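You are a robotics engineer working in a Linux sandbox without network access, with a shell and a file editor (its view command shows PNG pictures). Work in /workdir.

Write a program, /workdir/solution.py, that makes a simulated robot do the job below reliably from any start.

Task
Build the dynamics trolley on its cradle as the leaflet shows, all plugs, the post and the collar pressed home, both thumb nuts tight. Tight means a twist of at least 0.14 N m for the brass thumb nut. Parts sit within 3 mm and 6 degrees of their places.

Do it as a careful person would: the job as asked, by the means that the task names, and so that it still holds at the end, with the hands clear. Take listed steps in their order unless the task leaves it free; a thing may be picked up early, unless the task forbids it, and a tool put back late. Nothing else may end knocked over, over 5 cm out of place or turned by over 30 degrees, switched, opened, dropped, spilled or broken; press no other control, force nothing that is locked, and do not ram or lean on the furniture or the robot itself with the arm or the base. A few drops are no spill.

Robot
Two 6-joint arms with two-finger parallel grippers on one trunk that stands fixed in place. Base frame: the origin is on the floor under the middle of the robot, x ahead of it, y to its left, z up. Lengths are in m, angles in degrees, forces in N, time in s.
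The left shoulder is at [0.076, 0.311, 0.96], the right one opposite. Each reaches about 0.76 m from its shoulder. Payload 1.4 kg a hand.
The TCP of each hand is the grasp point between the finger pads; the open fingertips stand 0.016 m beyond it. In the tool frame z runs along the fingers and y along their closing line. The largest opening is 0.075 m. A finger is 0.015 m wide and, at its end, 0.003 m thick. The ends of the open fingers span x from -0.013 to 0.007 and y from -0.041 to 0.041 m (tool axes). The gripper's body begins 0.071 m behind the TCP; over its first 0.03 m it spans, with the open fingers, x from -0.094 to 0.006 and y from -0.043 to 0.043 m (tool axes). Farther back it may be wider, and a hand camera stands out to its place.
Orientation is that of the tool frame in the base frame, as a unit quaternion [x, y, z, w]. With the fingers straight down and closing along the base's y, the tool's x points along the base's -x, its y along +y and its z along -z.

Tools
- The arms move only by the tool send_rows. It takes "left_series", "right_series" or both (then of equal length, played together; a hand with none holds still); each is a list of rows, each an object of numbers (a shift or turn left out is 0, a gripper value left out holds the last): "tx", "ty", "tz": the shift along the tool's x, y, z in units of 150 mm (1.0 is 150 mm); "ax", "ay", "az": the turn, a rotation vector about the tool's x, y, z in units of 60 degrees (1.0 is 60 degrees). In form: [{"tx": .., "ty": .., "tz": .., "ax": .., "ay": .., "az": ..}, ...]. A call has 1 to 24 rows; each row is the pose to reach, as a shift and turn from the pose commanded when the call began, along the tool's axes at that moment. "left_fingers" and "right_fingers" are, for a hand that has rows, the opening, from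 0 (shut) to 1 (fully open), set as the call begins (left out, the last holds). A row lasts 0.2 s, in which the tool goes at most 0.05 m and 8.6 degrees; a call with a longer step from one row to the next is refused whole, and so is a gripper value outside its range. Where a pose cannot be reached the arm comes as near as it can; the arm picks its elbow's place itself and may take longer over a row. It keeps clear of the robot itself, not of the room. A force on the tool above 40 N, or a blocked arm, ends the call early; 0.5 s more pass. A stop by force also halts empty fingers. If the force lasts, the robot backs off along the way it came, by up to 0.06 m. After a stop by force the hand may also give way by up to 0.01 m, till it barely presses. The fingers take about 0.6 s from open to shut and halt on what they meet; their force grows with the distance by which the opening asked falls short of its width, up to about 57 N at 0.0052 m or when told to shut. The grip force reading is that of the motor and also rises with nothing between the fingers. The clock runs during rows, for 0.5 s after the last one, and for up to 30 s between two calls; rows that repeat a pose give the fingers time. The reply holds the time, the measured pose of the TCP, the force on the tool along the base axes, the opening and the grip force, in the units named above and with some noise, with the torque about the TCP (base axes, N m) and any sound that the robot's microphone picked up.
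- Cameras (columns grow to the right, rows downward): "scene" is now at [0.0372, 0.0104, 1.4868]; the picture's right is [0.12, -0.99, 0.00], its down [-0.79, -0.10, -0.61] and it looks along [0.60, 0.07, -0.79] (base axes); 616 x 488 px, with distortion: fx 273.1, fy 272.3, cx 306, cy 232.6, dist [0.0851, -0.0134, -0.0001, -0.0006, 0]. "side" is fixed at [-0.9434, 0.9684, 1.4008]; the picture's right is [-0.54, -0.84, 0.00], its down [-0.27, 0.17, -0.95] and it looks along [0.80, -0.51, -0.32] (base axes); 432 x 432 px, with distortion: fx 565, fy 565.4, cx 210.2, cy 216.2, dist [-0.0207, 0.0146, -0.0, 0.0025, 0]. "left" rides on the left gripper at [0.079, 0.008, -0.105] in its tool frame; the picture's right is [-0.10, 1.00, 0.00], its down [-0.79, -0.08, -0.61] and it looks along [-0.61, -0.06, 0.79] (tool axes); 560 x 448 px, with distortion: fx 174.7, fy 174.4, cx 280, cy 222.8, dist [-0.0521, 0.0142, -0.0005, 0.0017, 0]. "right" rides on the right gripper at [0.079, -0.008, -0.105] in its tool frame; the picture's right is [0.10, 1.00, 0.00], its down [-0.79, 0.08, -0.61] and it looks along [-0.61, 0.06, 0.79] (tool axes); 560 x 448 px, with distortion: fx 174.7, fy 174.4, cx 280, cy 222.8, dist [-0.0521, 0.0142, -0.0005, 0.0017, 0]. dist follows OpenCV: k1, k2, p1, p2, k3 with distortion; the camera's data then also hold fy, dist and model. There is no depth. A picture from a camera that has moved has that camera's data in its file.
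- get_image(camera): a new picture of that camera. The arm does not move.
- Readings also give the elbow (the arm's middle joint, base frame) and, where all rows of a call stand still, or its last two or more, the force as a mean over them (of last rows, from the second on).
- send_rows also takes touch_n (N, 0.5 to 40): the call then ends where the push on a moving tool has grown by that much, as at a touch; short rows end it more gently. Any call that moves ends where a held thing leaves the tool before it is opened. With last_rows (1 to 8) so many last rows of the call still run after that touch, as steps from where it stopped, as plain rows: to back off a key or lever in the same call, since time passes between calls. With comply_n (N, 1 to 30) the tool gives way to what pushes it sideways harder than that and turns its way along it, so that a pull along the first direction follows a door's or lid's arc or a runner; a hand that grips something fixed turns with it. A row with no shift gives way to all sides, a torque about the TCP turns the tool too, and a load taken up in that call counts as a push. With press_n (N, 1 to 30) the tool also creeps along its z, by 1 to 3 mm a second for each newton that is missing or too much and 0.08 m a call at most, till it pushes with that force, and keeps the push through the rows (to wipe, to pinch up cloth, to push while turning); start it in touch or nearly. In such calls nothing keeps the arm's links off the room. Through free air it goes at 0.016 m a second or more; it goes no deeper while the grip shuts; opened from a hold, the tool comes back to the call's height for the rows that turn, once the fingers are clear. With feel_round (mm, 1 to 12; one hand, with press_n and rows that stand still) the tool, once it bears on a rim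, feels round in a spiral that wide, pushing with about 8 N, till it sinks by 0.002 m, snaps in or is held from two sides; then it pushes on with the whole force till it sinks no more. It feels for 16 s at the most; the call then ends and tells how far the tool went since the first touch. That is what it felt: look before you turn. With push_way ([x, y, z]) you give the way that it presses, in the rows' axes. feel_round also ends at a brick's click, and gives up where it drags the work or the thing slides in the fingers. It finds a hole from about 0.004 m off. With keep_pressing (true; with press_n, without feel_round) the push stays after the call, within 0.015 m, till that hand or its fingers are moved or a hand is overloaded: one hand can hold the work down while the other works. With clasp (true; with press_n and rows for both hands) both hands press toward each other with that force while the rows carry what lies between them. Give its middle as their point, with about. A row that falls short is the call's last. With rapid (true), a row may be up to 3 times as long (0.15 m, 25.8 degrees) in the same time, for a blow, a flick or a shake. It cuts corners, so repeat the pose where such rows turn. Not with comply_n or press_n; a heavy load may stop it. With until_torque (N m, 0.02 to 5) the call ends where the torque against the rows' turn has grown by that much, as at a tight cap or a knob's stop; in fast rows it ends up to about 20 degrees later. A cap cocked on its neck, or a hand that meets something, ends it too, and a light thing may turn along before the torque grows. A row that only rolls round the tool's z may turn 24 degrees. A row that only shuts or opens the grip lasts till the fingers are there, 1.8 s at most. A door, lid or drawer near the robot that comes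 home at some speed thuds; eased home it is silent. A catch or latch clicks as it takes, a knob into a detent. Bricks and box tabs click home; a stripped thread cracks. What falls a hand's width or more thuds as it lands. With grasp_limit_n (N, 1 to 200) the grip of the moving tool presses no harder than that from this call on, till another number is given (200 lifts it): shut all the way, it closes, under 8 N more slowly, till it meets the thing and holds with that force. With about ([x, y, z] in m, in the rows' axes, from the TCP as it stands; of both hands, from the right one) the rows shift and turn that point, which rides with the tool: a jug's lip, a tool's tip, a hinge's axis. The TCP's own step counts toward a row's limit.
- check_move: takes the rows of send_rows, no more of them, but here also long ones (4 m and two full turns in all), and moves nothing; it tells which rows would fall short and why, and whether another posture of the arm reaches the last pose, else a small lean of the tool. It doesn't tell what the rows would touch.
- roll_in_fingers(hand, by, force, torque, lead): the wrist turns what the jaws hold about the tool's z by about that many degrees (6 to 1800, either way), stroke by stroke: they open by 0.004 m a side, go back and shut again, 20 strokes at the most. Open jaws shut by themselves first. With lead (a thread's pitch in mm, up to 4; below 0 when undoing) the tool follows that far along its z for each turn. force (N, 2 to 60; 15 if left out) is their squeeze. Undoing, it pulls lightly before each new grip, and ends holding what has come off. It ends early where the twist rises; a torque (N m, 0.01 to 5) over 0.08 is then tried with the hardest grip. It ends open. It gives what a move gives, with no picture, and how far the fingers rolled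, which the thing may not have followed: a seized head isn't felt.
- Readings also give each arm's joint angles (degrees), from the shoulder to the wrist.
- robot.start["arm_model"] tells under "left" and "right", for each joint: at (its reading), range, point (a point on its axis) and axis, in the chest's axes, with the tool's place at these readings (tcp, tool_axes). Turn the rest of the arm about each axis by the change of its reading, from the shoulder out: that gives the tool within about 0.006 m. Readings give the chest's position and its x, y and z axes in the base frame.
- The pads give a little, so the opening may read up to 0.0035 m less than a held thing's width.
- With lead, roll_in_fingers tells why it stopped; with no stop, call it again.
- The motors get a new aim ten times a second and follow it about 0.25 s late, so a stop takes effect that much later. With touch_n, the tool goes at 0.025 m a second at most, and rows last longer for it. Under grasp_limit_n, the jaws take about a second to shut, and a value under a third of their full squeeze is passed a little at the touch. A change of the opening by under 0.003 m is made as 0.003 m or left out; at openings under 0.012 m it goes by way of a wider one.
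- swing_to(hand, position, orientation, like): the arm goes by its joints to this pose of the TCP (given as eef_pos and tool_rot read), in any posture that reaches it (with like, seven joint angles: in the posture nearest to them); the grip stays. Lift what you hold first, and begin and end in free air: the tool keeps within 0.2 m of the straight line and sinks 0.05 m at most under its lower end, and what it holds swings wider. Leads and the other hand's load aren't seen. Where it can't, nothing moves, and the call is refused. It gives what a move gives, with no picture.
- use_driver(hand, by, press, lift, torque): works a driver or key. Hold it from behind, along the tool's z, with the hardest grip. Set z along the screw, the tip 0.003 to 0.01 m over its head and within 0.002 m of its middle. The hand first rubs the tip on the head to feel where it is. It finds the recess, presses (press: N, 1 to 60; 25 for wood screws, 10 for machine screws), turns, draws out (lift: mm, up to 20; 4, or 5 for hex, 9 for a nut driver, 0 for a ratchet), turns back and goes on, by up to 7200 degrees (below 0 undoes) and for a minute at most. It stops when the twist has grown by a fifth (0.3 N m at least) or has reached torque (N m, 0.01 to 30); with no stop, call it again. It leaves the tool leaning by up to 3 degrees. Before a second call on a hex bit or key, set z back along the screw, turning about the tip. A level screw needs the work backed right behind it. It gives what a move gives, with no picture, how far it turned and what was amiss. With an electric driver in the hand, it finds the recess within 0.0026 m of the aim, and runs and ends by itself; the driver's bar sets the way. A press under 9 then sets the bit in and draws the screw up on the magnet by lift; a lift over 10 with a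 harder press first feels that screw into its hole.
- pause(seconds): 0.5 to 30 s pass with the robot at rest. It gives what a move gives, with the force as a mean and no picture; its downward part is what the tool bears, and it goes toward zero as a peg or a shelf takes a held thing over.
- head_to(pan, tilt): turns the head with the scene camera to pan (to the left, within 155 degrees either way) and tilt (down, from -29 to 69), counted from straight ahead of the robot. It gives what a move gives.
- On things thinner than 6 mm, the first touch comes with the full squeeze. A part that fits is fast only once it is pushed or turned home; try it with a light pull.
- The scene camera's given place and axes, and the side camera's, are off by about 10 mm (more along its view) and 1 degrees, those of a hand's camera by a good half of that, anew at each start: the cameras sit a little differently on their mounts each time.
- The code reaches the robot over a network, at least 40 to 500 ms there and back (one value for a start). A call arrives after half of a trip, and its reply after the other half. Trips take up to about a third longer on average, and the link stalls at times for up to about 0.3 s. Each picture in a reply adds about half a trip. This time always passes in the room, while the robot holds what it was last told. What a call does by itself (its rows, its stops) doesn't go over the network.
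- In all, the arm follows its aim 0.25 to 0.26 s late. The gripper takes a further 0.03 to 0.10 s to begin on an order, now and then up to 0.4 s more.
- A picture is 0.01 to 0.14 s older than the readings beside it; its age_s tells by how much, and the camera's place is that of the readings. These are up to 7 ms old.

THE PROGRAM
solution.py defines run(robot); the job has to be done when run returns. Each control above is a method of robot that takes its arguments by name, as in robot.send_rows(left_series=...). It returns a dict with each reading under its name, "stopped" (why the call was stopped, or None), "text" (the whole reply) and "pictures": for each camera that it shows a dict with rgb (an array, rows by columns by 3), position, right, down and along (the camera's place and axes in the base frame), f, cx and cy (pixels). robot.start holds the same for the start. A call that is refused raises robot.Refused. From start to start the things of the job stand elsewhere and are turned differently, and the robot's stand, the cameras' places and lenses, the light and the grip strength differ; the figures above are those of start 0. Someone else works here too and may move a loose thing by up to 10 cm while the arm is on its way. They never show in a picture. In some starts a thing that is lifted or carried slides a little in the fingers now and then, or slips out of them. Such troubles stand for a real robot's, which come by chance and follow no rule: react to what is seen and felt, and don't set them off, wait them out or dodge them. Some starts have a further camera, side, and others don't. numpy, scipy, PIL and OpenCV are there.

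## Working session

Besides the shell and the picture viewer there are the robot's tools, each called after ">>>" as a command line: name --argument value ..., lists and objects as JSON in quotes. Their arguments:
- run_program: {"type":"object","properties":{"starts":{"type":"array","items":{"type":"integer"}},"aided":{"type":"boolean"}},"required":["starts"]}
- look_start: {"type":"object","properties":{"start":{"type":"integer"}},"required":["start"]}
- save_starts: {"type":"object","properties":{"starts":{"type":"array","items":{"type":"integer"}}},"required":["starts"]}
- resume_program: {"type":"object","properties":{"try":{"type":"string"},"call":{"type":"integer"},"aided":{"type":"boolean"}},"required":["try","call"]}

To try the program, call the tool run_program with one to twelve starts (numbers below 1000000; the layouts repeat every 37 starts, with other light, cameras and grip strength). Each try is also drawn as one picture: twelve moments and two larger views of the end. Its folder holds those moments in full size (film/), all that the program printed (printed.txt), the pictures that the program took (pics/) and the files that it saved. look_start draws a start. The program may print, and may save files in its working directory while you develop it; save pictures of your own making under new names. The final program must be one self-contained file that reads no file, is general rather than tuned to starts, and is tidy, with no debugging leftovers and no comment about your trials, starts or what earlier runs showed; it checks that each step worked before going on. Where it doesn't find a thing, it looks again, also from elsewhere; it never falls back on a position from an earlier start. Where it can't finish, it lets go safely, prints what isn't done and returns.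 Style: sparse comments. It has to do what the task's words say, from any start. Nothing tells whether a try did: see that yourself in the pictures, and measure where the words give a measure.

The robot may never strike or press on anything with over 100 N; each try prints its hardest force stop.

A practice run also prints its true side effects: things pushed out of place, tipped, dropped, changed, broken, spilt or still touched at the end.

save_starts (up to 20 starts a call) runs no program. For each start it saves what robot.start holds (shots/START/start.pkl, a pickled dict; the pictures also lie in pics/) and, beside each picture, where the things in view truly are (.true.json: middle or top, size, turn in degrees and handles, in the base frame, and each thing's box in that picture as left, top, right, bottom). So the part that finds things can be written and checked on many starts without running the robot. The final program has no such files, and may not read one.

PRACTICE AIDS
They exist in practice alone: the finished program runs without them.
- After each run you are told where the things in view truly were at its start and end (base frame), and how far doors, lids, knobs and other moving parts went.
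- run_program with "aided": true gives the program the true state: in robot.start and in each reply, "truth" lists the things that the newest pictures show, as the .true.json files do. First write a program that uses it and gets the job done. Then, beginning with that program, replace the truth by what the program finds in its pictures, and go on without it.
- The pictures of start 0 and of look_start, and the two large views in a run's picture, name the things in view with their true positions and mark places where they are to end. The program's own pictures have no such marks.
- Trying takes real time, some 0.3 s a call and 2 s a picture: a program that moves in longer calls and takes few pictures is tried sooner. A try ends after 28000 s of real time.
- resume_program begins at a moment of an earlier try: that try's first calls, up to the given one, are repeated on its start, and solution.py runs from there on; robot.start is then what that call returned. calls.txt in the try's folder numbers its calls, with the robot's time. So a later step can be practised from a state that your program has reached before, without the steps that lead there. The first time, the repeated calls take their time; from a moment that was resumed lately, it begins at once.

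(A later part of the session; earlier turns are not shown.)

```bash
cd /workdir && cat src/b_models.py src/c_view.py
```

```text
GREY, WOOD, PLATE, BROWN = (140, 140, 129), (164, 129, 86), (60, 60, 60), (112, 76, 46)
BLUE, WHITE, RED, GREEN = (33, 58, 106), (212, 208, 202), (168, 45, 36), (50, 107, 62)
YELLOW, BRASS, BLACK, IRON = (185, 146, 40), (145, 113, 45), (40, 39, 41), (66, 65, 70)
STEEL, ALLOY, FINGER, WALL = (160, 157, 155), (150, 148, 152), (66, 63, 62), (220, 215, 210)
BOTH = (-1, 1)
TABLE = 740.0


def pins(*places):
    return [rod(2, place, span, 2, (124, 123, 121), tip, shade=0.12, glint=0.75)
            for place in places for span, tip in (((-7, 0), 2), ((-7, -10), 0.7))]


def room_shapes(x, y):
    """The table top and what stands around it, for a cradle at x, y."""
    top = box((x - 243, x + 555), (y - 733, y + 800), (-30, 0), GREY, drawn=False)
    others = [box((-400, 163), 420, (600, 885), (70, 68, 70), drawn=False),
              box((-500, 2500), 2500, (-10, 0), (80, 80, 82), drawn=False),
              box((x + 560, x + 570), 2500, (0, 2500), WALL, drawn=False),
              box((-500, 1300), (y - 745, y - 733), (0, 2500), WALL, drawn=False),
              box((-500, 1300), (2000, 2010), (0, 2500), WALL, drawn=False),
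              Solid([(x + d, y + s * 270, TABLE + z) for d, z in ((165, 0), (330, 0), (230, 260), (330, 260)) for s in BOTH],
                    (215, 208, 195), drawn=False),
              box((x + 25, x + 285), (y + 495, y + 780), (TABLE, TABLE + 50), None)]
    return Shape(top), Shape(*others)


def cradle_shape():
    solids = [box(147.7, 58.5, (0, 15.5), PLATE), box(130, 24.6, (15.5, 35.1), BROWN)]
    for s in BOTH:
        solids.append(box((s * 130.5, s * 138.7), 24.6, (15.5, 39.2), BROWN))
        solids += [box((s * 37.5, s * 52.6), (t * 29.5, t * 36.5), (15.5, 39.2), BROWN) for t in BOTH]
    return Shape(*solids)


def chassis_shape():
    solids = [box(130, 29, (35.1, 38.8), BLUE)]
    for s, end, shade in ((-1, WHITE, (85, 82, 76)), (1, RED, (75, 12, 12))):
        solids += [box((s * 110, s * 130), 29, (38.8, 50.7), end), box(84.6, (s * 24.1, s * 29), (38.8, 50.7), BLUE),
                   rod(2, (s * 52, 0), (38.8, 65), 8, BLUE), rod(2, (s * 52, 0), (65, 82.7), 3, STEEL),
                   box((s * 31, s * 33.3), 17.8, (38.8, 47), BLUE, drawn=False)]
        for t in BOTH:
            x, wall = s * 88 + t * 12.5, (t * 24.1, t * 29)
            solids += [box((x - 7.2, x + 7.2), 8.6, (38.8, 49.2), BLUE), hole(x, 0, 49.2, 2.7, (8, 13, 26)),
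                       hole(s * 120, t * 9, 50.7, 2.7, shade), box((s * 91.4, s * 110), wall, (38.8, 50.7), BLUE),
                       box((s * 84.6, s * 91.4), wall, (38.8, 43.7), (185, 182, 176)),
                       box((s * 13, s * 31), (t * 15.6, t * 17.8), (38.8, 47), BLUE, drawn=False)]
    return Shape(*solids)


@functools.lru_cache(64)
def hand_shape(hand, opening):
    """The gripper in its tool frame, with its camera and wrist."""
    levels = [(16, 5.8, -4.7, -0.25, 2.4), (6, 6.2, -15.6, -0.05, 3.9), (-4, 5, -23.7, 0.2, 6.5),
              (-16, 6.5, -35.4, 1.1, 8.6), (-30, 6, -47, 1.7, 15), (-50, 6.5, -80, 2, 28)]
    side = 7.8 if hand == 'left' else -7.8
    solids = [box((-94, 7), 44, (-102, -57), None), rod(2, (-44, 0), (-205, -102), 33, None),
              box((-12, 74), (side - 5, side + 5), (-120, -109), None),
              box((73, 100), (side - 13, side + 13), (-129, -106), None)]
    for s in BOTH:
        rings = [[(x, s * (opening / 2 + y), z) for x, y in ((front, face), (front, out), (back, face), (back, 0.4 * face + 0.6 * out))]
                 for z, front, back, face, out in levels]
        solids += [Solid(rings[k] + rings[k + 1], FINGER, drawn=k < 4) for k in range(5)]
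        solids.append(box((-92, 7), (s * (opening / 2 + 2), s * (opening / 2 + 29)), (-70, -50), None))
    return Shape(*solids)


@functools.lru_cache(None)
def hand_skin(hand, fine):
    """Points on the shut gripper, and the side to which each goes as it opens."""
    shape = hand_shape(hand, 20)
    frame, fingers = Shape(*shape.solids[:4]), Shape(*shape.solids[4:])
    if fine:
        tips, rest = fingers.skin(2.5), fingers.skin(6)
        points = [frame.skin(11), tips[tips[:, 2] > -6], rest[rest[:, 2] <= -6]]
    else:
        corners = np.unique(fingers.corners, axis=0)
        points = [Shape(shape.solids[0], shape.solids[3]).corners, corners[np.isin(corners[:, 2], (16, 6, -16, -50))]]
    side = np.r_[np.zeros(len(points[0])), np.sign(np.vstack(points[1:])[:, 1])][:, None] * EY
    return np.vstack(points) - 10 * side, side


def hand_points(hand, opening, fine=True):
    points, side = hand_skin(hand, fine)
    return points + side * np.asarray(opening)[..., None, None] / 2


class Kind:
    """A sort of part. holds: (pose, half sizes, axes along which the fingers may close).

    turns: how many turns about z leave it unchanged. weight is in N. shows: the least score that it has in a picture.
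    corner: the slopes along x and y with which it is lowered. poke: the opening of fingers that press on its top.
    falls: the height over its seat from which it slides home by itself. play: how far off its seat it still goes in.
    row: half the span of a plug's pins along x and y. spared: further room that the fingers keep out of.
    """

    def __init__(self, solids, holds, turns, pressed=False, play=0.6, weight=0.15, flips=False, shows=0.25,
                 corner=(0, 0), poke=0, falls=2, thin=False, row=np.inf, spared=()):
        self.shape, self.bulk = Shape(*solids), Shape(*solids, *spared)
        self.holds, self.pressed, self.play, self.weight, self.falls = holds, pressed, play, weight, falls
        self.round, self.flips, self.shows, self.thin, self.row = turns > 2, flips, shows, thin, row
        self.plug = pressed and not self.round
        self.same = np.array([turn(EZ, 360 * k / turns) @ turn(EX, 180 * f) for f in range(1 + flips) for k in range(turns)])
        self.colour, self.corner, self.poke = solids[0].colour, np.r_[corner, 0], poke

    def rocked(self, x, y):
        """The turn that takes the corner on those sides down."""
        return step(np.r_[0, 0, 0, np.cross(EZ, self.corner * (x, y, 0))])

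    def grips(self):
        return make_grips(self)


def disc(radius, height, bore, colour, shade, **kw):
    solids = [rod(2, (0, 0), (0, height), radius, colour), hole(0, 0, height, bore, shade)]
    return Kind(solids, [(at(z=height / 2), (0, radius, height / 2), 'y')], 24, **kw)


def make_kinds():
    plug = pins((0, -9), (0, 9))
    block = [(at(0, y, 8.8), (8.7, 7.7, 8.8), 'x') for y in (-8, 8)] + [(at(z=8.8), (8.7, 15.7, 8.8), 'xy')]
    wheels = [rod(2, (0, 0), (-36.5, 36.5), 2.4, (135, 130, 128))]
    for s in BOTH:
        wheels += [rod(2, (0, 0), (s * 36.5, s * 43.8), 23, BLACK), rod(2, (0, 0), (s * 36.4, s * 43.9), 19.8, (190, 183, 172)),
                   rod(2, (0, 0), (s * 31, s * 36.5), 5, (180, 173, 162), drawn=False)]
    deck = [box(105, 27, (0, 6.2), ALLOY), rod(2, (0, 0), (6.2, 13.8), 12.8, BLACK), hole(0, 0, 13.8, 4, (12, 12, 12)),
            box((-100, -80), 20, (6.2, 11), GREEN)]
    for s in BOTH:
        deck += [hole(s * 52, 0, 6.2, 3.3, (60, 55, 52)), hole(-90, s * 9, 11, 2.5, (18, 50, 25))]
    boss = [(turn(EZ, yaw) @ at(z=10), (12.8, 0, 3.8), 'x') for yaw in range(-60, 61, 15)]
    ring = rod(2, (-18, 0), (7.9, 10.1), 8, None)
    return {
        'wheel set': Kind(wheels, [(at(z=16.5), (0, 2.4, 8), 'y'), (at(z=40.1), (0, 23, 3.6), 'y'),
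                                   (at(15, 0, 40.1), (7, 10, 3.7), 'z')], 24, weight=0.4, flips=True),
        'ballast': Kind([box(30, 15, (0, 20), IRON)], [(at(z=10), (30, 15, 10), 'xy')], 2, weight=2.6, corner=(0.05, 0.1)),
        'keeper': Kind([box(19.8, 8.6, (0, 14), YELLOW)] + pins((-12.5, 0), (12.5, 0)),
                       [(at(z=7), (19.8, 8.6, 7), 'xyz'), (at(11, 0, 7), (8.8, 8.6, 7), 'y')], 2, True, 0.75, row=(12.5, 0)),
        'tow eye': Kind([box(8.7, 15.7, (0, 17.6), WHITE, shade=0.3), ring] + plug, block, 1, True, 0.75, row=(0, 9),
                        spared=[rod(2, (-18, 0), (7, 11), 8.8, None)]),
        'buffer': Kind([box(8.7, 15.7, (0, 17.6), RED), rod(0, (0, 9), (8.7, 18), 3.8, STEEL),
                        rod(0, (0, 9), (18, 27.3), 7.8, BLACK)] + plug, block, 1, True, 0.75, row=(0, 9)),
        'deck': Kind(deck, [(at(z=3.1), (15, 27, 3.1), 'y'), *boss], 1, weight=1.5),
        'nut': Kind([rod(2, (0, 0), (4, 14), 10.8, BRASS), rod(2, (0, 0), (0, 4), 7, BRASS), hole(0, 0, 14, 3.2, (45, 30, 10))],
                    [(at(z=9), (0, 10.5, 5), 'y')], 24),
        'post': Kind([rod(2, (0, 0), span, radius, (128, 124, 122), shiny=True) for span, radius in (((0, 46), 5.6), ((-13, 0), 3.8))],
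                     [(at(z=30), (0, 5.6, 15), 'y')], 24, True, shows=-1),
        'brass mass': disc(24, 7, 6.5, BRASS, (110, 85, 55), weight=1, falls=10),
        'red mass': disc(24, 11, 6.5, RED, (80, 25, 20), weight=1, falls=10),
        'clip': Kind([box(9.6, 13.8, (0, 15.4), GREEN), box(14.8, 7, (12, 31.8), GREEN)] + plug,
                     [(at(z=23), (14.8, 7, 8.8), 'xy'), (at(z=7.5), (9.6, 13.8, 7.5), 'xy')], 2, True, 0.75, row=(0, 9),
                     spared=[box(9.6, 13.8, (15, 18), None)]),
        'collar': disc(12, 14, 6.4, (52, 51, 54), (20, 18, 17), pressed=True, poke=15),
        'card': Kind([box(45, 1, (0, 25.8), BLACK)] + [box((s * 20.2, s * 45), 1, (25.8, 55), BLACK) for s in BOTH],
                     [(at(32.6, 0, 42), (12.4, 1, 13), 'y'), (at(z=19), (18, 1, 6.8), 'y')], 2, falls=8, thin=True),
        'stand': Kind([rod(2, (0, 0), span, radius, WOOD, drawn=False) for span, radius in (((0, 10), 12), ((10, 16), 4.7))],
                      [(at(z=5), (0, 12, 5), 'y')], 24, shows=-1),
    }


ON_ITS_WHEELS = turn(EX, 90)
BOARD = box(125, 140, (0, 22), WOOD)
BOARDS = [
    ([box((s * 60, s * 85), (76, 124), (22, 32), WOOD, drawn=False) for s in BOTH]
     + [hole(83 + s * 12.5, y, 22, 3.3, (55, 38, 20)) for s in BOTH for y in (-105, -45)],
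     [('deck', at(0, 100, 32)), ('ballast', at(-60, 35, 22)), ('wheel set', at(-76, -75, 45) @ ON_ITS_WHEELS),
      ('wheel set', at(2, -75, 45) @ ON_ITS_WHEELS), ('keeper', at(83, -45, 22)), ('keeper', at(83, -105, 22))]),
    ([box(30, (110 + s * 1.5, 110 + s * 9), (22, 34), (160, 120, 78)) for s in BOTH],
     [('card', at(0, 110, 22)), ('clip', at(-85, 45, 22)), ('tow eye', at(-5, 45, 22)), ('buffer', at(65, 45, 22)),
      ('brass mass', at(-80, -25, 32)), ('brass mass', at(0, -25, 32)), ('red mass', at(80, -25, 32)),
      ('nut', at(-85, -100, 22)), ('nut', at(-20, -100, 22)), ('collar', at(35, -100, 22)), ('post', at(85, -100, 22))]),
]
# The leaflet's steps: the part, what carries it, its place there, and its way from the first touch to that place.
STEPS = [
    ('wheel set', 'chassis', at(88, 0, 46.2) @ ON_ITS_WHEELS, 8), ('wheel set', 'chassis', at(-88, 0, 46.2) @ ON_ITS_WHEELS, 8),
    ('ballast', 'chassis', at(0, 0, 38.8), 8),
    ('keeper', 'chassis', at(88, 0, 49.2), 10), ('keeper', 'chassis', at(-88, 0, 49.2), 10),
    ('tow eye', 'chassis', at(-120, 0, 50.7), 10), ('buffer', 'chassis', at(120, 0, 50.7), 10),
    ('deck', 'chassis', at(0, 0, 65), 17.7),
    ('nut', 'chassis', at(-52, 0, 77), 5.8), ('nut', 'chassis', at(52, 0, 77), 5.8),
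    ('post', 'deck', at(0, 0, 13.8), 13),
    ('brass mass', 'deck', at(0, 0, 13.8), 46), ('brass mass', 'deck', at(0, 0, 20.8), 39), ('red mass', 'deck', at(0, 0, 27.8), 32),
    ('clip', 'deck', at(-90, 0, 11), 10), ('collar', 'deck', at(0, 0, 38.8), 21),
    ('card', 'clip', at(0, 0, 15.4), 16.4),
]
def tone(rgb):
    """Log brightness and two log colour ratios; their differences ignore exposure and tint."""
    log = np.log(rgb + np.float32(14))
    return log @ np.array([[0.2, 0.9, -0.45], [0.25, -0.9, -0.45], [0.1, 0, 0.9]], np.float32)


def likeness(tones, colour):
    return np.exp(-0.5 * (((tones - tone(np.array(colour))) / (0.25, 0.16, 0.22)) ** 2).sum(-1))


def lookup(image, uv):
    flat = np.asarray(uv, np.float32).reshape(-1, 2)
    padded = np.zeros((len(flat) // 512 * 512 + 512, 2), np.float32)
    padded[:len(flat)] = flat
    out = cv2.remap(image, padded.reshape(-1, 512, 2), None, cv2.INTER_LINEAR, borderMode=cv2.BORDER_REPLICATE)
    return out.reshape(len(padded), -1)[:len(flat)].reshape(uv.shape[:-1] + (-1,))


class Picture:
    def __init__(self, data):
        self.rgb = np.asarray(data['rgb'], np.float32)
        self.f = np.array([data['f'], data.get('fy', data['f'])])
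        self.middle = np.array([data['cx'], data['cy']])
        self.dist = np.array(data.get('dist', np.zeros(5)), float)
        self.size = np.array(self.rgb.shape[1::-1])
        self.stated = at(*np.array(data['position']) * 1000)
        self.stated[:3, :3] = Rotation.from_matrix(np.c_[data['right'], data['down'], data['along']]).as_matrix()
        self._tones = {}

    def tones(self, blur):
        if blur not in self._tones:
            self._tones[blur] = tone(cv2.GaussianBlur(self.rgb, (0, 0), blur))
        return self._tones[blur]

    def project(self, points):
        """Pixels of points in the camera's frame."""
        z = np.maximum(points[..., 2], 1e-3)
        x, y = np.clip(points[..., 0] / z, -3, 3), np.clip(points[..., 1] / z, -3, 3)
        k1, k2, p1, p2, k3 = self.dist
        r2 = x * x + y * y
        s = np.minimum(r2, 5.0 if self.f[0] < 200 else 2.6)
        gain = 1 + s * (k1 + s * (k2 + s * k3))
        u = x * gain + 2 * p1 * x * y + p2 * (r2 + 2 * x * x)
        v = y * gain + 2 * p2 * x * y + p1 * (r2 + 2 * y * y)
        return np.stack([u, v], -1) * self.f + self.middle

    def rays(self, uv):
        K = np.array([[self.f[0], 0, self.middle[0]], [0, self.f[1], self.middle[1]], [0, 0, 1]])
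        xy = cv2.undistortPoints(np.asarray(uv, float).reshape(-1, 1, 2), K, self.dist)[:, 0]
        return unit(np.c_[xy, np.ones(len(xy))])

    def slopes(self, camera, points):
        """Pixels of world points, and their change with a shift of the points."""
        local = apply(inv(camera), points)
        uv = self.project(local)
        return uv, np.stack([self.project(local + 0.01 * e) - uv for e in camera[:3, :3]], -1) * 100

    def inside(self, uv, margin=3):
        return ((uv > margin) & (uv < self.size - 1 - margin)).all(-1)


class Outline:
    """The visible colour edges of some of the bodies, as a camera should show them."""

    def __init__(self, picture, camera, bodies, wanted, spacing=2.0, width=1.6):
        eye, back = camera[:3, 3], inv(camera)
        parts = []
        for b in wanted:
            shape, T = bodies[b]
            sight = shape.points - apply(inv(T), eye)
            facing = np.einsum('nkj,nj->nk', shape.faces, sight) < 0
            k = np.flatnonzero(np.where(shape.finish[shape.owner, 1] > 0, facing.any(1), facing[:, 0] != facing[:, 1]))
            local = apply(back @ T, shape.points[k])
            seen = (local[:, 2] > 15) & picture.inside(picture.project(local))
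            k, local = k[seen], local[seen]
            ahead = picture.project(local + 0.01 * shape.tangents[k] @ (back @ T)[:3, :3].T)
            run = np.cumsum(norm(ahead - picture.project(local)) * 100 * shape.length[k]) / spacing
            k = k[np.diff(np.floor(run), prepend=0) > 0]
            out = unit(np.cross(shape.tangents[k], sight[k]))
            out *= np.sign((out * shape.faces[k].sum(1)).sum(1))[:, None]
            R = T[:3, :3].T
            parts.append((np.full(len(k), b), shape.owner[k], *shape.finish[shape.owner[k]].T,
                          apply(T, shape.points[k]), shape.tangents[k] @ R, out @ R))
        body, owner, shiny, shade, points, tangents, out = map(np.concatenate, zip(*parts))
        uv, slope = picture.slopes(camera, points)
        along = unit(np.einsum('nij,nj->ni', slope, tangents))
        normal = np.c_[-along[:, 1], along[:, 0]]
        rate = np.einsum('ni,nij,nj->n', normal, slope, out)
        normal *= np.sign(rate)[:, None]
        offsets = np.array([-width, -0.4, 0.4, width])[:, None, None] / np.maximum(np.abs(rate), 0.05)[:, None]
        hit, solid, colour = cast(eye, unit(points + offsets * out - eye).reshape(-1, 3), bodies)
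        hit, solid, colour = hit.reshape(4, -1), solid.reshape(4, -1), colour.reshape(4, -1, 3)
        inner, outer = 0.4 * colour[0] + 0.6 * colour[1], 0.6 * colour[2] + 0.4 * colour[3]
        keep = (hit[1] == body) & (solid[1] == owner) & (colour[:, :, 0] >= 0).all(0)
        # At its rim a shiny piece shows what lies behind it, dimmed.
        mirrors = shiny > 0
        inner[mirrors] = 0.78 * outer[mirrors]
        keep &= np.where(mirrors, outer.mean(1) > 90, norm(tone(np.abs(colour[2])) - tone(np.abs(colour[1]))) + shade > 0.17)
        self.picture = picture
        self.body, self.points, self.shade = body[keep], points[keep], shade[keep].astype(np.float32)
        self.uv, self.slope, self.normal = uv[keep], slope[keep], normal[keep]
        self.inner, self.outer = inner[keep], outer[keep]
        self.contrast = tone(self.outer.astype(np.float32)) - tone(self.inner.astype(np.float32))

    def motion(self):
        """How each edge point's pixel follows a twist of its body about the world's origin."""
        return np.concatenate([self.slope, np.cross(self.points[:, None], self.slope)], 2)

    def contrasts(self, uv, blur, reach, pick=slice(None)):
        """The contrasts that the picture has at uv, and the nearest ones that the edges could have."""
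        tones, shift = self.picture.tones(blur), self.normal[pick] * reach
        found = lookup(tones, uv + shift) - lookup(tones, uv - shift)
        wanted = np.broadcast_to(self.contrast[pick], found.shape).copy()
        wanted[..., 0] += np.clip(found[..., 0] - wanted[..., 0], -self.shade[pick], self.shade[pick])
        return found, wanted

    def match(self, uv=None, blur=0.7, reach=1.5, pick=slice(None)):
        """Per edge point, from 1 where the picture has the expected contrast down to -1."""
        found, wanted = self.contrasts(self.uv[pick] if uv is None else uv, blur, reach, pick)
        squares = np.einsum('...i,...i->...', found, found) + np.einsum('...i,...i->...', wanted, wanted)
        return 2 * np.einsum('...i,...i->...', found, wanted) / (squares + 0.004 + 0.04 * self.shade[pick])

    def measure(self, uv, reach):
        """How far each edge lies from uv along its normal, in pixels, and a weight for that."""
        s = np.arange(-reach - 1.0, reach + 1.01, 0.5)
        side = np.c_[self.normal[:, 1], -self.normal[:, 0]][:, None] * 0.7
        line = uv[:, None] + s[:, None] * self.normal[:, None]
        rgb = sum(lookup(self.picture.rgb, line + k * side) for k in (-1, 0, 1)) / 3
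        darker = self.contrasts(uv, 0.7, reach + 0.5)[1][:, :1] - self.contrast[:, :1]
        inner = (self.inner + 14) * np.exp(-darker / 0.55) - 14
        change, grey = self.outer - inner, unit(self.outer + inner)
        way = change - 0.6 * grey * (change * grey).sum(1, keepdims=True)
        profile = np.einsum('nsc,nc->ns', rgb, way / ((way * change).sum(1, keepdims=True) + 1))
        rise = profile[:, 2:] - profile[:, :-2]
        mid = rise[:, 1:-1]
        peak = (mid >= rise[:, :-2]) & (mid >= rise[:, 2:])
        k = np.argmax(peak * np.minimum(mid, 0.6) * np.exp(-0.5 * (s[2:-2] / reach) ** 2), 1)
        n = np.arange(len(k))
        a, b, c = rise[n, k], rise[n, k + 1], rise[n, k + 2]
        offset = s[k + 2] + 0.25 * np.clip((a - c) / np.minimum(a - 2 * b + c, -1e-6), -1, 1)
        weight = peak[n, k] * np.clip(b / 0.2, 0, 1) * np.clip(b * norm(change) / 14, 0, 1)
        return offset, weight * np.clip(self.match(uv + offset[:, None] * self.normal) * 2, 0, 1)


class Cover:
    """Where something covers the large plain faces of the known scene: as greyness on wood, as streaks on the table."""

    def __init__(self, picture, camera, bodies, wanted):
        uv = np.stack(np.meshgrid(*(np.arange(0.5, size, 2) for size in picture.size)), -1)
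        body, _, colour = cast(camera[:3, 3], picture.rays(uv) @ camera[:3, :3].T, bodies)
        faces = np.where(np.isin(body, wanted), np.round(colour[:, 0]) + 1000 * (body + 1), 0).reshape(uv.shape[:2])
        tones = picture.tones(0.7)
        odd = np.zeros(tones.shape[:2], np.float32)
        for face, first, count in zip(*np.unique(faces, return_index=True, return_counts=True)):
            plain = cv2.erode(cv2.resize(np.uint8(faces == face), picture.size.tolist()), np.ones((7, 7))) > 0
            if face and count > 400 and plain.sum() > 1500:
                off = (tones - np.median(tones[plain], 0)) * plain[..., None]
                way = (tone(np.array(GREY)) - tone(colour[first]))[1:]
                if norm(way) > 0.25:
                    share = off[..., 1:] @ way / (0.6 * way @ way)
                else:
                    light = np.clip(128 + 300 * off[..., 0], 0, 255).astype(np.uint8)
                    share = cv2.morphologyEx(cv2.absdiff(light, cv2.medianBlur(light, 41)), cv2.MORPH_CLOSE, np.ones((7, 7))) / 36
                odd[plain] = np.clip(share[plain], 0, 1) - 0.4
        self.picture, self.camera = picture, camera
        self.layers = np.dstack([cv2.GaussianBlur(odd, (0, 0), 1), odd != 0, picture.tones(0.5)[..., :2]])

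    def by_post(self, middles, axes, fine):
        """How well posts with these middles and axes explain it, about in square mm."""
        sights = unit(middles - self.camera[:3, 3])
        facing, side = np.minimum(np.abs((sights * axes).sum(1)), 1), unit(np.cross(axes, sights))
        frames = np.stack([side, np.cross(side, axes), axes], 1)

        def sample(*xyz):
            offsets = np.stack(np.broadcast_arrays(*xyz), -1)
            points = apply(inv(self.camera), middles[:, None] + offsets.reshape(-1, 3) @ frames)
            return lookup(self.layers, self.picture.project(points)).reshape(len(axes), *offsets.shape[:-1], -1)

        along = np.arange(-27.5, 28, 3 if fine else 9)[:, None]
        radii, around = np.where(along < -16.5, 3.8, 5.6), np.arange(6) * np.pi / 3
        flank = sample(radii * (-0.7, 0, 0.7), 0, along)[..., 0].mean(2)
        if fine:
            inner, outer = (sample((radii + d) * BOTH, 0, along) for d in BOTH)
            flank += ((np.minimum(5 * norm((outer - inner)[..., 2:]), 1) - 0.4) * inner[..., 1] * outer[..., 1]).mean(2)
        # The foot of an upright post mirrors what it stands on. A shadow, unlike the post, goes on past its ends.
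        flank = (flank * (1 - axes[:, 2:] * (0.5 - along.T / 59))).mean(1)
        beyond = sample((0, 0, 0, 0, -15, 15), 0, (-47, -39, 39, 47, 0, 0))[..., 0].mean(1) + 0.4
        top = sample(3.8 * np.cos(around), 3.8 * np.sin(around), 29.5)[..., 0].mean(1)
        return 600 * np.sqrt(1 - facing ** 2) * (flank - 1.2 * beyond * (1 - facing ** 2)) + 200 * facing * top
```

```bash
cd /workdir && cat src/h_find.py
```

```text
class Finder(Cell):
    """Finds the cradle, the boards and the parts."""

    HEAD_POSES = ((0, 52), (20, 48), (-20, 48), (0, 62))

    def __init__(self, robot):
        super().__init__(robot)
        self.kinds, self.parts, self.boards, self.memories = make_kinds(), [], [], []
        self.cradle = self.add('cradle', cradle_shape(), self.table, np.eye(4))
        self.chassis = self.add('chassis', chassis_shape(), self.cradle, np.eye(4), (0.6, 0.6, 0.2), (0.1, 0.1, 0.5))
        for extras, places in BOARDS:
            board = self.add('board', Shape(BOARD, *extras), self.table, np.eye(4))
            board.place = None
            self.boards.append(board)
            for name, place in places:
                kind = self.kinds[name]
                part = self.add(name, kind.shape, board, place, (0.6, 0.6, 0.3), (0.4, 0.4, 0.5))
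                part.kind, part.turned, part.tries = kind, 0, 0
                part.seated = part.snapped = part.forced = part.stuck = part.slid = False
                self.parts.append(part)
        self.knob = self.add('stand', self.kinds['stand'].shape, self.boards[1], at(0, -25, 22))
        self.knob.kind = self.kinds['stand']

    def add(self, name, shape, parent, local, shift=0, degrees=0):
        body = Body(self.belief, name, shape, parent, local, np.zeros(6))
        body.loosen(spread(shift, degrees))
        body.found, body.rested, body.missed, body.failed = True, body.pose, [], []
        self.things.append(body)
        return body

    def family(self, body):
        return [body] + [member for child in self.things if child.parent is body for member in self.family(child)]

    def park(self):
        for hand in self.hands:
            if np.abs(hand.q - hand.home).max() > 0.1:
                self.travel(hand, hand.home)

    def overview(self, pan, tilt):
        self.call(self.robot.head_to, pan=pan, tilt=tilt)
        picture = self.take_picture(None)
        self.head.put(None, picture.stated, np.zeros(6))
        self.head.loosen(spread((8, 8, 15), 1.0), picture.stated)
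        return picture

    def top_view(self, picture, camera, height):
        """Points in a level plane over the table, and their tones as under a neutral light."""
        grid = np.stack(np.meshgrid(np.arange(170, 900, 3.0), np.arange(-800, 800, 3.0), TABLE + height, indexing='ij'), -1)[:, :, 0]
        local = apply(inv(camera.pose), grid)
        uv = picture.project(local)
        tones, seen = lookup(picture.tones(0.7), uv), picture.inside(uv) & (local[..., 2] > 0)
        middle = seen & (np.abs(grid[..., 0] - 520) < 220) & (np.abs(grid[..., 1]) < 650)
        tones = tones - np.median(tones[middle], 0) + tone(1.07 * np.array(GREY))
        return grid, np.where(seen[..., None], tones, 9)

    @staticmethod
    def spots(grid, likeness, size, count):
        """The middles of the best patches of about that size."""
        score = cv2.GaussianBlur(likeness.astype(np.float32), (0, 0), size / 10)
        for _ in range(count):
            k = np.unravel_index(score.argmax(), score.shape)
            if score[k] > 0.08:
                yield grid[k]
            score[norm(grid - grid[k]) < size] = 0

    def guess(self, picture, camera, body, poses, reach, blur):
        """Tries the body at each pose with level shifts within reach; returns the best scores and shifted poses."""
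        bodies, scores, shifted = self.bodies(), np.zeros(len(poses)), list(poses)
        wanted = [bodies.index(b) for b in self.family(body)]
        for n, pose in enumerate(poses):
            body.local = inv(body.parent.pose) @ pose
            outline = Outline(picture, camera.pose, [(b.shape, b.pose) for b in bodies], wanted, 2.0)
            if len(outline.uv) >= 10:
                pick = self.belief.random.permutation(len(outline.uv))[:160]
                slope = outline.slope[pick, :, :2]
                line = np.linspace(-reach, reach, min(int(reach * np.median(norm(slope)) / blur) * 2 + 3, 31))
                shifts = np.array(list(itertools.product(line, line)))
                uv = outline.uv[pick] + np.einsum('nij,kj->kni', slope, shifts)
                score = (outline.match(uv, blur, 1.2 * blur + 0.5, pick) - 0.15).sum(1) / np.sqrt(len(pick))
                scores[n], shifted[n] = score.max(), at(*shifts[score.argmax()]) @ pose
        body.local = inv(body.parent.pose) @ shifted[scores.argmax()]
        return scores, shifted

    def viewpoints(self, hand, point, distance, aside=-0.3):
        """Tool poses from which the hand's camera sees the point clear of the fingers, the sight lines, and their lengths."""
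        heading = np.degrees(np.arctan2(*(point - hand.chain.points[0])[1::-1]))
        yaws = np.array([at(*point) @ turn(EZ, heading + a) for a in range(-100, 101, 20)])
        pitches = np.array([turn(EY, 180 - a) for a in range(-15, 106, 15)])
        rolls = np.array([turn(EZ, a) for a in range(-120, 121, 30)])
        backs = np.array([at(*-hand.mount[:3, 3] - k * distance * unit(np.array([aside, 0, 1]))) for k in (1, 1.2, 1.45, 1.75, 2.1)])
        tools = (yaws[:, None, None, None] @ pitches[:, None, None] @ rolls[:, None] @ backs).reshape(-1, 4, 4)
        tools = tools[hand.room(tools) > 8]
        if len(tools):
            tools = tools[self.gaps(tools, hand_points(hand.name, hand.opening, False), 25) >= 25]
        sights = point - (tools @ hand.mount)[:, :3, 3]
        return tools, unit(sights), norm(sights)

    def view(self, hand, point, distance, choice=0):
        """Takes the camera to a viewpoint; each choice looks from another side."""
        tools, sights, lengths = self.viewpoints(hand, point, distance)
        costs = 50 * (lengths / distance + sights[:, 2]) + 0.15 * np.degrees(np.abs(hand.joints(tools) - hand.home)[:, 3:]).sum(1)
        for _ in range(choice if len(tools) else 0):
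            costs += 100 * (sights @ sights[costs.argmin()] > 0.83)
        for T in tools[np.argsort(costs)]:
            if self.clearance(hand, [hand.joints(T)], 20)[0] >= 20:
                self.travel(hand, T)
                return True
        return False

    def nearest_hands(self, point):
        return sorted(self.hands, key=lambda hand: norm(hand.chain.points[0] - point))

    def on_table(self):
        return [b for root in [self.cradle] + self.boards + self.parts if root.parent is self.table and root.found for b in self.family(root)]

    def surroundings(self, part):
        root = part
        while root.parent in self.things:
            root = root.parent
        if root is part and part.parent not in self.hands:
            return [b for b in self.on_table() if b is not part and norm(b.pose[:3, 3] - part.pose[:3, 3]) < 300]
        return [b for b in self.family(root) if b is not part]

    def showing(self, part, eyes):
        """How well a part's edges match the last pictures of some hands."""
        bodies, total, count = self.bodies(), 0, 0
        for eye in eyes:
            outline = Outline(eye.picture, eye.camera.pose, [(b.shape, b.pose) for b in bodies], [bodies.index(part)])
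            if len(outline.uv):
                share = min(len(outline.uv), 60)
                total, count = total + share * outline.match().mean(), count + share
        return total / (count + 5)

    def locate(self, part, eyes, guesses, frame=None, trust=1):
        """Fits a part to those pictures from one guess after another, till it shows well.

        A guess is a place and its doubt; trust is put in the first one."""
        before, best = self.belief.save(), (-np.inf, None, None)
        for n, (local, doubt) in enumerate(guesses):
            for order in itertools.permutations(eyes) if n else [eyes]:
                self.belief.restore(before)
                part.local = local
                part.loosen(doubt, frame)
                for eye in order:
                    self.belief.fit(eye.picture, eye.camera, self.bodies(), [part])
                score, jump = self.showing(part, eyes), norm((part.local - local)[:3] @ np.r_[part.shape.centre, 1])
                merit = score - 0.01 * jump - 0.03 * max(jump - 9, 0)
                merit -= 0.16 * trust / len(eyes) + 0.15 * (n > 2) if n else 0.01 * jump
                if merit > best[0]:
                    best = merit, score, self.belief.save()
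            if best[0] > (0.63 if n < 2 else 0.2) and (n or trust):
                break
        self.belief.restore(best[2])
        return best[1]

    def find_fixtures(self):
        fixtures = [(self.cradle, BLUE, 45, 150)] + [(board, WOOD, 22, 260) for board in self.boards]
        for pan, tilt in self.HEAD_POSES:
            picture = self.overview(pan, tilt)
            for body, *_ in fixtures:
                body.local = at(z=-2000)
            for body, colour, height, size in fixtures:
                grid, tones = self.top_view(picture, self.head, height)
                spots = self.spots(grid, likeness(tones, colour), size, 3)
                poses = [at(x, y, TABLE) @ turn(EZ, yaw) for x, y, _ in spots for yaw in range(-138, -40, 6)]
                self.guess(picture, self.head, body, poses, 36, 1.6)
                body.put(self.table, body.local, spread((25, 25, 0.2), (0.05, 0.05, 4)))
            scores = self.belief.see(picture, self.head, self.bodies(), self.on_table())
            if all(scores.get(body, 0) > 0.45 for body, *_ in fixtures):
                self.table.shape, self.room.shape = room_shapes(*self.cradle.pose[:2, 3])
                return scores
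        raise Trouble('the cradle and the boards were not found')

    def look_over(self, hand, fixture):
        for choice in range(3):
            self.view(hand, fixture.middle, 270, choice)
            scores = self.look(hand, *self.family(fixture))
            if scores.get(fixture, 0) > 0.45:
                return scores
        raise Trouble(f'the {hand.name} camera does not show the {fixture.name}')

    def survey(self):
        for hand in self.hands:
            self.swing(hand, hand.q)
        for hand in self.hands:
            self.travel(hand, hand.home)
        seen = self.find_fixtures()
        for hand, board in zip(self.hands, sorted(self.boards, key=lambda b: -b.pose[1, 3])):
            for fixture in (board, self.cradle):
                seen.update((body, max(score, seen.get(body, 0))) for body, score in self.look_over(hand, fixture).items())
            self.travel(hand, hand.home)
        for part in self.parts:
            if seen.get(part, 0) < 0.25:
                self.lose(part)
        for board in self.boards:
            board.place = inv(self.cradle.pose) @ board.pose

    def lose(self, part):
        """Takes a part out of the known scene, and keeps where it has last been and where it has last rested."""
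        if part.found:
            part.near = part.middle
            part.rested = part.rested if part.parent in self.hands else part.pose
        part.put(self.table, at(z=-2000), np.zeros(6))
        part.found = False

    def memorise(self):
        """Keeps the first and the latest picture of the table, against which a strayed part shows."""
        self.park()
        self.memories[1:] = [(self.overview(*self.HEAD_POSES[0]).tones(0.7), [body.pose for body in self.things])]

    def news(self, picture, tones, poses):
        """How much each pixel has darkened or changed its hue since such a picture, but for where known things have come or gone."""
        change = picture.tones(0.7) - tones
        change = np.clip(10 * norm(np.minimum(change - np.median(change, (0, 1)), (0, 9, 9))) - 0.4, 0, 1).astype(np.float32)
        known = [apply(hand.pose, hand_shape(hand.name, 90).corners) for hand in self.hands]
        for body, pose in zip(self.things, poses):
            known += [apply(T, body.shape.corners) for T in (pose, body.rested, body.pose) if norm((pose - body.pose)[:3, 3]) > 8]
        for corners in known:
            hull = cv2.convexHull(picture.project(apply(inv(self.head.pose), corners)).astype(np.int32))
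            cv2.polylines(cv2.fillConvexPoly(change, hull, 0), [hull], True, 0, 5)
        return change

    def strange(self, picture, colour, memories):
        """Where on the table the head sees a change, or a small patch of a colour, that nothing known explains."""
        grid, tones = self.top_view(picture, self.head, 18)
        eye = self.head.pose[:3, 3]
        colours = cast(eye, unit(grid - eye).reshape(-1, 3), [(b.shape, b.pose) for b in self.bodies()])[2].reshape(grid.shape)
        known = tone(cv2.GaussianBlur(np.abs(colours).astype(np.float32), (0, 0), 1))
        way = tone(np.array(colour)) - known
        share = np.clip(((tones - known) * way).sum(-1) / ((way ** 2).sum(-1) + 0.03), 0, 1.3)
        like = np.minimum(share, 1) * np.exp(-0.5 * (norm(tones - known - share[..., None] * way) / 0.2) ** 2)
        plain = (colours[..., 0] >= 0) & (self.table.shape.distance(apply(inv(self.table.pose), grid), 30) < 24)
        like = np.maximum(like - cv2.medianBlur((like * plain * 255).astype(np.uint8), 25) / 255, 0)
        if memories:
            change = np.mean([self.news(picture, *memory) for memory in memories], 0)
            like += 0.7 * lookup(change, picture.project(apply(inv(self.head.pose), grid)))[..., 0]
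        return grid, like * plain

    def likely_spots(self, part):
        """The spots, on the head's sight lines, at which a lost part may be."""
        for n, (pan, tilt) in enumerate(self.HEAD_POSES):
            self.park()
            picture = self.overview(pan, tilt)
            for board in self.boards:
                board.loosen(spread((12, 12, 0), (0, 0, 2)))
            self.belief.see(picture, self.head, self.bodies(), self.on_table())
            grid, like = self.strange(picture, part.kind.colour, [] if n else self.memories)
            like *= 0.3 + 0.7 * np.exp(-(norm((grid - part.near)[..., :2]) / 200) ** 4)
            spots = list(self.spots(grid, like, 30, 3))
            for k, reach in itertools.product(range(len(spots)), (2, 1.2) if part.kind.shape.radius > 40 else ()):
                spots[k] = np.average(grid, (0, 1), like ** 2 * (norm(grid - spots[k]) < reach * part.kind.shape.radius))
            eye, middle = self.head.pose[:3, 3], apply(part.rested, part.kind.shape.centre)
            spots.insert(part.kind.shows > 0, eye + (middle - eye) * (grid[0, 0, 2] - eye[2]) / (middle[2] - eye[2]))
            yield from spots

    def floors(self, spot):
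        """The places on the table, or on what stands there, over which the head would see a small thing at that spot."""
        sight = self.head.pose[:3, 3] - spot
        line = spot + np.arange(0, 96, 4.0)[:, None] * sight / sight[2]
        columns = line[:, None] - np.arange(0, 22.0)[:, None] * EZ
        solid = self.gaps(np.eye(4), columns[:, :, None], 1) < 0.5
        found = [np.r_[spot[:2], self.table.pose[2, 3]]] if not solid[0, :15].any() else []
        for column, hits in zip(columns, solid):
            floor = column[hits.argmax()]
            if hits.argmax() > 4 and all(abs(floor[2] - other[2]) > 5 for other in found):
                found.append(floor)
        return np.array(found[:5] or [np.r_[spot[:2], TABLE + height] for height in (0, 22)])

    def inspect(self, part, spot):
        """Looks at a spot from several sides and puts the part there as it fits best; returns the evidence that it is there."""
        evidence = (self.trace_post if part.name == 'post' else self.trace)(part, self.nearest_hands(spot)[0], self.floors(spot))
        margin = np.r_[part.middle - self.table.shape.low[0], self.table.shape.high[0] - part.middle][[0, 1, 3, 4]].min()
        return (evidence - 0.2 * self.was_missed(part)) * (margin > 2)

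    def trace(self, part, hand, floors):
        kind, size = part.kind, part.kind.shape.radius
        notch, middle = min(10, 500 / size), apply(part.rested, kind.shape.centre)
        poses = [at(*floor) @ turn(EZ, yaw) @ rest for floor in floors for rest in resting_poses(kind)
                 if not (kind.plug and rest[2, 2] > 0.97 and floor[2] < TABLE + 5)
                 for yaw in np.arange(0, notch if kind.round and abs(rest[2, 2]) > 0.9 else 360, notch)]
        if norm(floors - middle).min() < size + 25:
            poses += [at(*middle) @ turn(EZ, k * notch / 2) @ at(*-middle) @ part.rested for k in range(-8, 9)]
        total, views = 0, []
        for second in (False, True):
            self.lose(part)
            point = apply(poses[0], kind.shape.centre) if second else floors.mean(0) + 10 * EZ
            if not self.view(hand, point, max(170, 2.2 * size), second + len(part.missed) % 3):
                return 0
            self.look(hand, *self.on_table())
            views.append((hand.picture, hand.camera.pose))
            reach, blur = (5, 1.0) if second else (max(22, 0.35 * size), 1.6)
            scores, poses = self.guess(hand.picture, hand.camera, part, poses, reach, blur)
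            order = np.argsort(-(total + scores))[:50]
            total, poses = (total + scores)[order], [poses[k] for k in order]
        part.put(self.table, inv(self.table.pose) @ poses[0], spread((2, 2, 0.8), (1.5, 1.5, 5)))
        score = self.belief.see(hand.picture, hand.camera, self.bodies(), [part]).get(part, 0)
        self.mind_pins(part, views)
        return 0.5 * score + 0.06 * total[0]

    def post_guesses(self, post, floors):
        """Middles and axes of the post as it may stand or lie thereabouts, or lean in one of its holes."""
        heights = np.unique(np.r_[floors[:, 2], self.table.pose[2, 3] + np.array([0, 22])].round())
        feet = np.array([(*floors.mean(0)[:2] + d, z) for d in itertools.product(range(-80, 81, 4), repeat=2) for z in heights])
        feet = feet[np.abs(self.gaps(np.eye(4), feet[:, None] + 2 * EZ, 4) - 2) < 1.1]
        ways = [(29.5, EZ)] + [(5.6, turn(EZ, yaw)[:3, 0]) for yaw in range(0, 180, 12)]
        guesses = [(feet + height * EZ, np.tile(axis, (len(feet), 1))) for height, axis in ways]
        axes = np.array([(turn(EZ, yaw) @ turn(EY, lean))[:3, 2] for lean in range(0, 41, 8) for yaw in range(0, 360, 15)])
        for mouth in (self.boards[1].pose @ dict(BOARDS[1][1])['post'], post.carrier.pose @ post.place):
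            guesses += [(mouth[:3, 3] + out * axes, axes) for out in (16.5, 21.5, 26.5, 29.5)]
        return map(np.vstack, zip(*guesses))

    def trace_post(self, post, hand, floors):
        """The shiny post has no sure edges, so it is fitted to what it covers in three views."""
        self.lose(post)
        random, bodies, covers, point = self.belief.random, self.bodies(), [], floors.mean(0) + 15 * EZ
        for choice in range(3):
            if not self.view(hand, point, 190, choice + len(post.missed) % 2):
                return 0
            self.look(hand, *self.on_table())
            wanted = [bodies.index(body) for body in self.things + [self.table]]
            covers.append(Cover(hand.picture, hand.camera.pose, [(b.shape, b.pose) for b in bodies], wanted))
            middles, axes = self.post_guesses(post, floors)
            for size in (0, 2.5, 1.4, 0.8):
                if size:
                    middles, axes = np.repeat([middles, axes], 40, 1)
                    middles += random.normal(0, size, middles.shape) * (1, 1, 0)
                    axes = Rotation.from_rotvec(random.normal(0, size / 25, (len(axes), 1)) * EZ).apply(axes)
                    axes[(axes[:, 2] < 0.1) & (random.random(len(axes)) < 0.3)] *= -1
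                each = np.array([cover.by_post(middles, axes, size > 0) for cover in covers])
                scores = each.mean(0) + np.sort(each, 0)[:2].mean(0)
                best = np.argsort(-scores)[:40]
                middles, axes = middles[best], axes[best]
            point = middles[0] if scores.max() > 100 and norm(middles[0] - point) < 130 else point
        pose = at(*middles[0]) @ turn(unit(np.cross(EZ, axes[0])), np.degrees(np.arccos(min(axes[0, 2], 1)))) @ at(z=-16.5)
        post.put(self.table, inv(self.table.pose) @ pose, spread((1, 1, 0.6), 1))
        return scores.max() / 300

    @staticmethod
    def was_missed(part):
        """Whether the part could not be had where it is thought to be."""
        return any(norm(place - part.middle) < 25 for place in part.missed)

    def mind_pins(self, part, views):
        """A loose plug's block looks the same several ways round. Its shiny pins and eye, which show as faint streaks, tell which."""
        if part.name not in ('keeper', 'tow eye', 'buffer') or part.pose[2, 2] > 0.97:
            return
        shape, turns = part.shape, [np.eye(4), turn(EX, 180)]
        wires = [(middle + z * EZ, EZ) for middle in shape.centres[-4::2] for z in range(-4, 2)]
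        if part.name == 'tow eye':
            wires += [(shape.centres[1] + 6 * R[:3, 0], R[:3, 1]) for R in (turn(EZ, a) for a in range(80, 281, 20))]
            turns = [T @ turn(EY, a) for T in turns for a in range(0, 360, 90)]
        places, ways = np.array(wires).swapaxes(0, 1)

        def evidence(local):
            pose, total = part.parent.pose @ local, 0
            if apply(pose, shape.corners)[:, 2].min() < apply(part.pose, shape.corners)[:, 2].min() - 2:
                return -np.inf
            points, scene = apply(pose, places), [(shape, pose)] + [(b.shape, b.pose) for b in self.things if b is not part]
            for picture, camera in views:
                sights = unit(points - camera[:3, 3])
                body, solid, _ = cast(camera[:3, 3], sights, scene)
                lines = points[:, None] + unit(np.cross(sights, ways @ pose[:3, :3].T))[:, None] * np.arange(-5, 6)[:, None]
                tones = lookup(picture.tones(0.5), picture.project(apply(inv(camera), lines)))[..., 0]
                streaks = np.abs(tones - np.linspace(tones[:, 0], tones[:, -1], 11, axis=1))[:, 2:-2].max(1)
                clear = (body == 0) & (solid > 0) & (np.abs(tones[:, 0] - tones[:, -1]) < 0.3)
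                total += (np.minimum(streaks, 0.35) - 0.11) @ clear
            return total

        best = max((part.local @ at(*shape.centres[0]) @ T @ at(*-shape.centres[0]) for T in turns), key=evidence)
        if angle(best, part.local) > 45:
            part.put(part.parent, best, spread((1, 1, 0.6), (1.5, 1.5, 2)))

    def search(self, part):
        """Inspects one likely spot after another; returns the hand that has found the part."""
        self.lose(part)
        tried, sure = [], max(part.kind.shows, 0.1) + 0.35

        def is_at(spot, least):
            evidence = self.inspect(part, spot)
            tried.append((evidence, spot))
            if evidence <= least:
                self.lose(part)
            part.found = evidence > least
            return part.found

        for spot in self.likely_spots(part):
            if all(norm(spot - other) > 15 for _, other in tried) and is_at(spot, sure):
                return self.nearest_hands(spot)[0]
        evidence, spot = max(tried, key=lambda entry: entry[0], default=(0, None))
        if evidence > sure - 0.15 and is_at(spot, sure - 0.2):
            return self.nearest_hands(spot)[0]
        raise Trouble(f'the {part.name} was not found')

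    def refind(self, part):
        """Looks from two sides whether a part is about where it should be, and searches for it if not; returns the hand that looked."""
        doubts = sum((part.parent is self.table, self.was_missed(part), (part.kind.shows < 0) * (1 + (part.parent is not part.carrier))))
        if part.found and doubts < 2:
            part.loosen(spread((3, 3, 2), 5))
            point = part.middle
            hand, scores, views = self.nearest_hands(point)[0], [], []
            for choice in range(2):
                if self.view(hand, point, 170, choice):
                    scores.append(self.look(hand, *self.surroundings(part), part).get(part, 0))
                    views.append((hand.picture, hand.camera.pose))
            if scores and max(scores) > part.kind.shows + 0.2 and np.mean(scores) > part.kind.shows + 0.08:
                self.mind_pins(part, views)
                return hand
        return self.search(part)


def resting_poses(kind):
    """The ways in which a part can lie on a level surface, with its middle over the origin."""
    hard = [s for s in kind.shape.solids if s.hard]
    middle = np.average([s.corners.mean(0) for s in hard], 0, [s.hull.volume for s in hard])
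    planes = Solid(np.vstack([s.corners for s in hard]), None).planes
    heights = -(planes[:, :3] @ middle + planes[:, 3])
    poses, downs = [], []
    for k in np.argsort(heights):
        down = planes[k, :3]
        stable = (planes[:, :3] @ (middle + heights[k] * down) + planes[:, 3]).max() < 0.01
        if stable and all((kind.same[:, :3, :3] @ other @ down).max() < 0.97 for other in downs):
            downs.append(down)
            T = np.eye(4)
            side = unit(np.cross(down, (0.36, 0.48, 0.8)))
            T[:3, :3] = side, np.cross(side, down), -down
            poses.append(at(z=heights[k]) @ T @ at(*-middle))
    return poses
```

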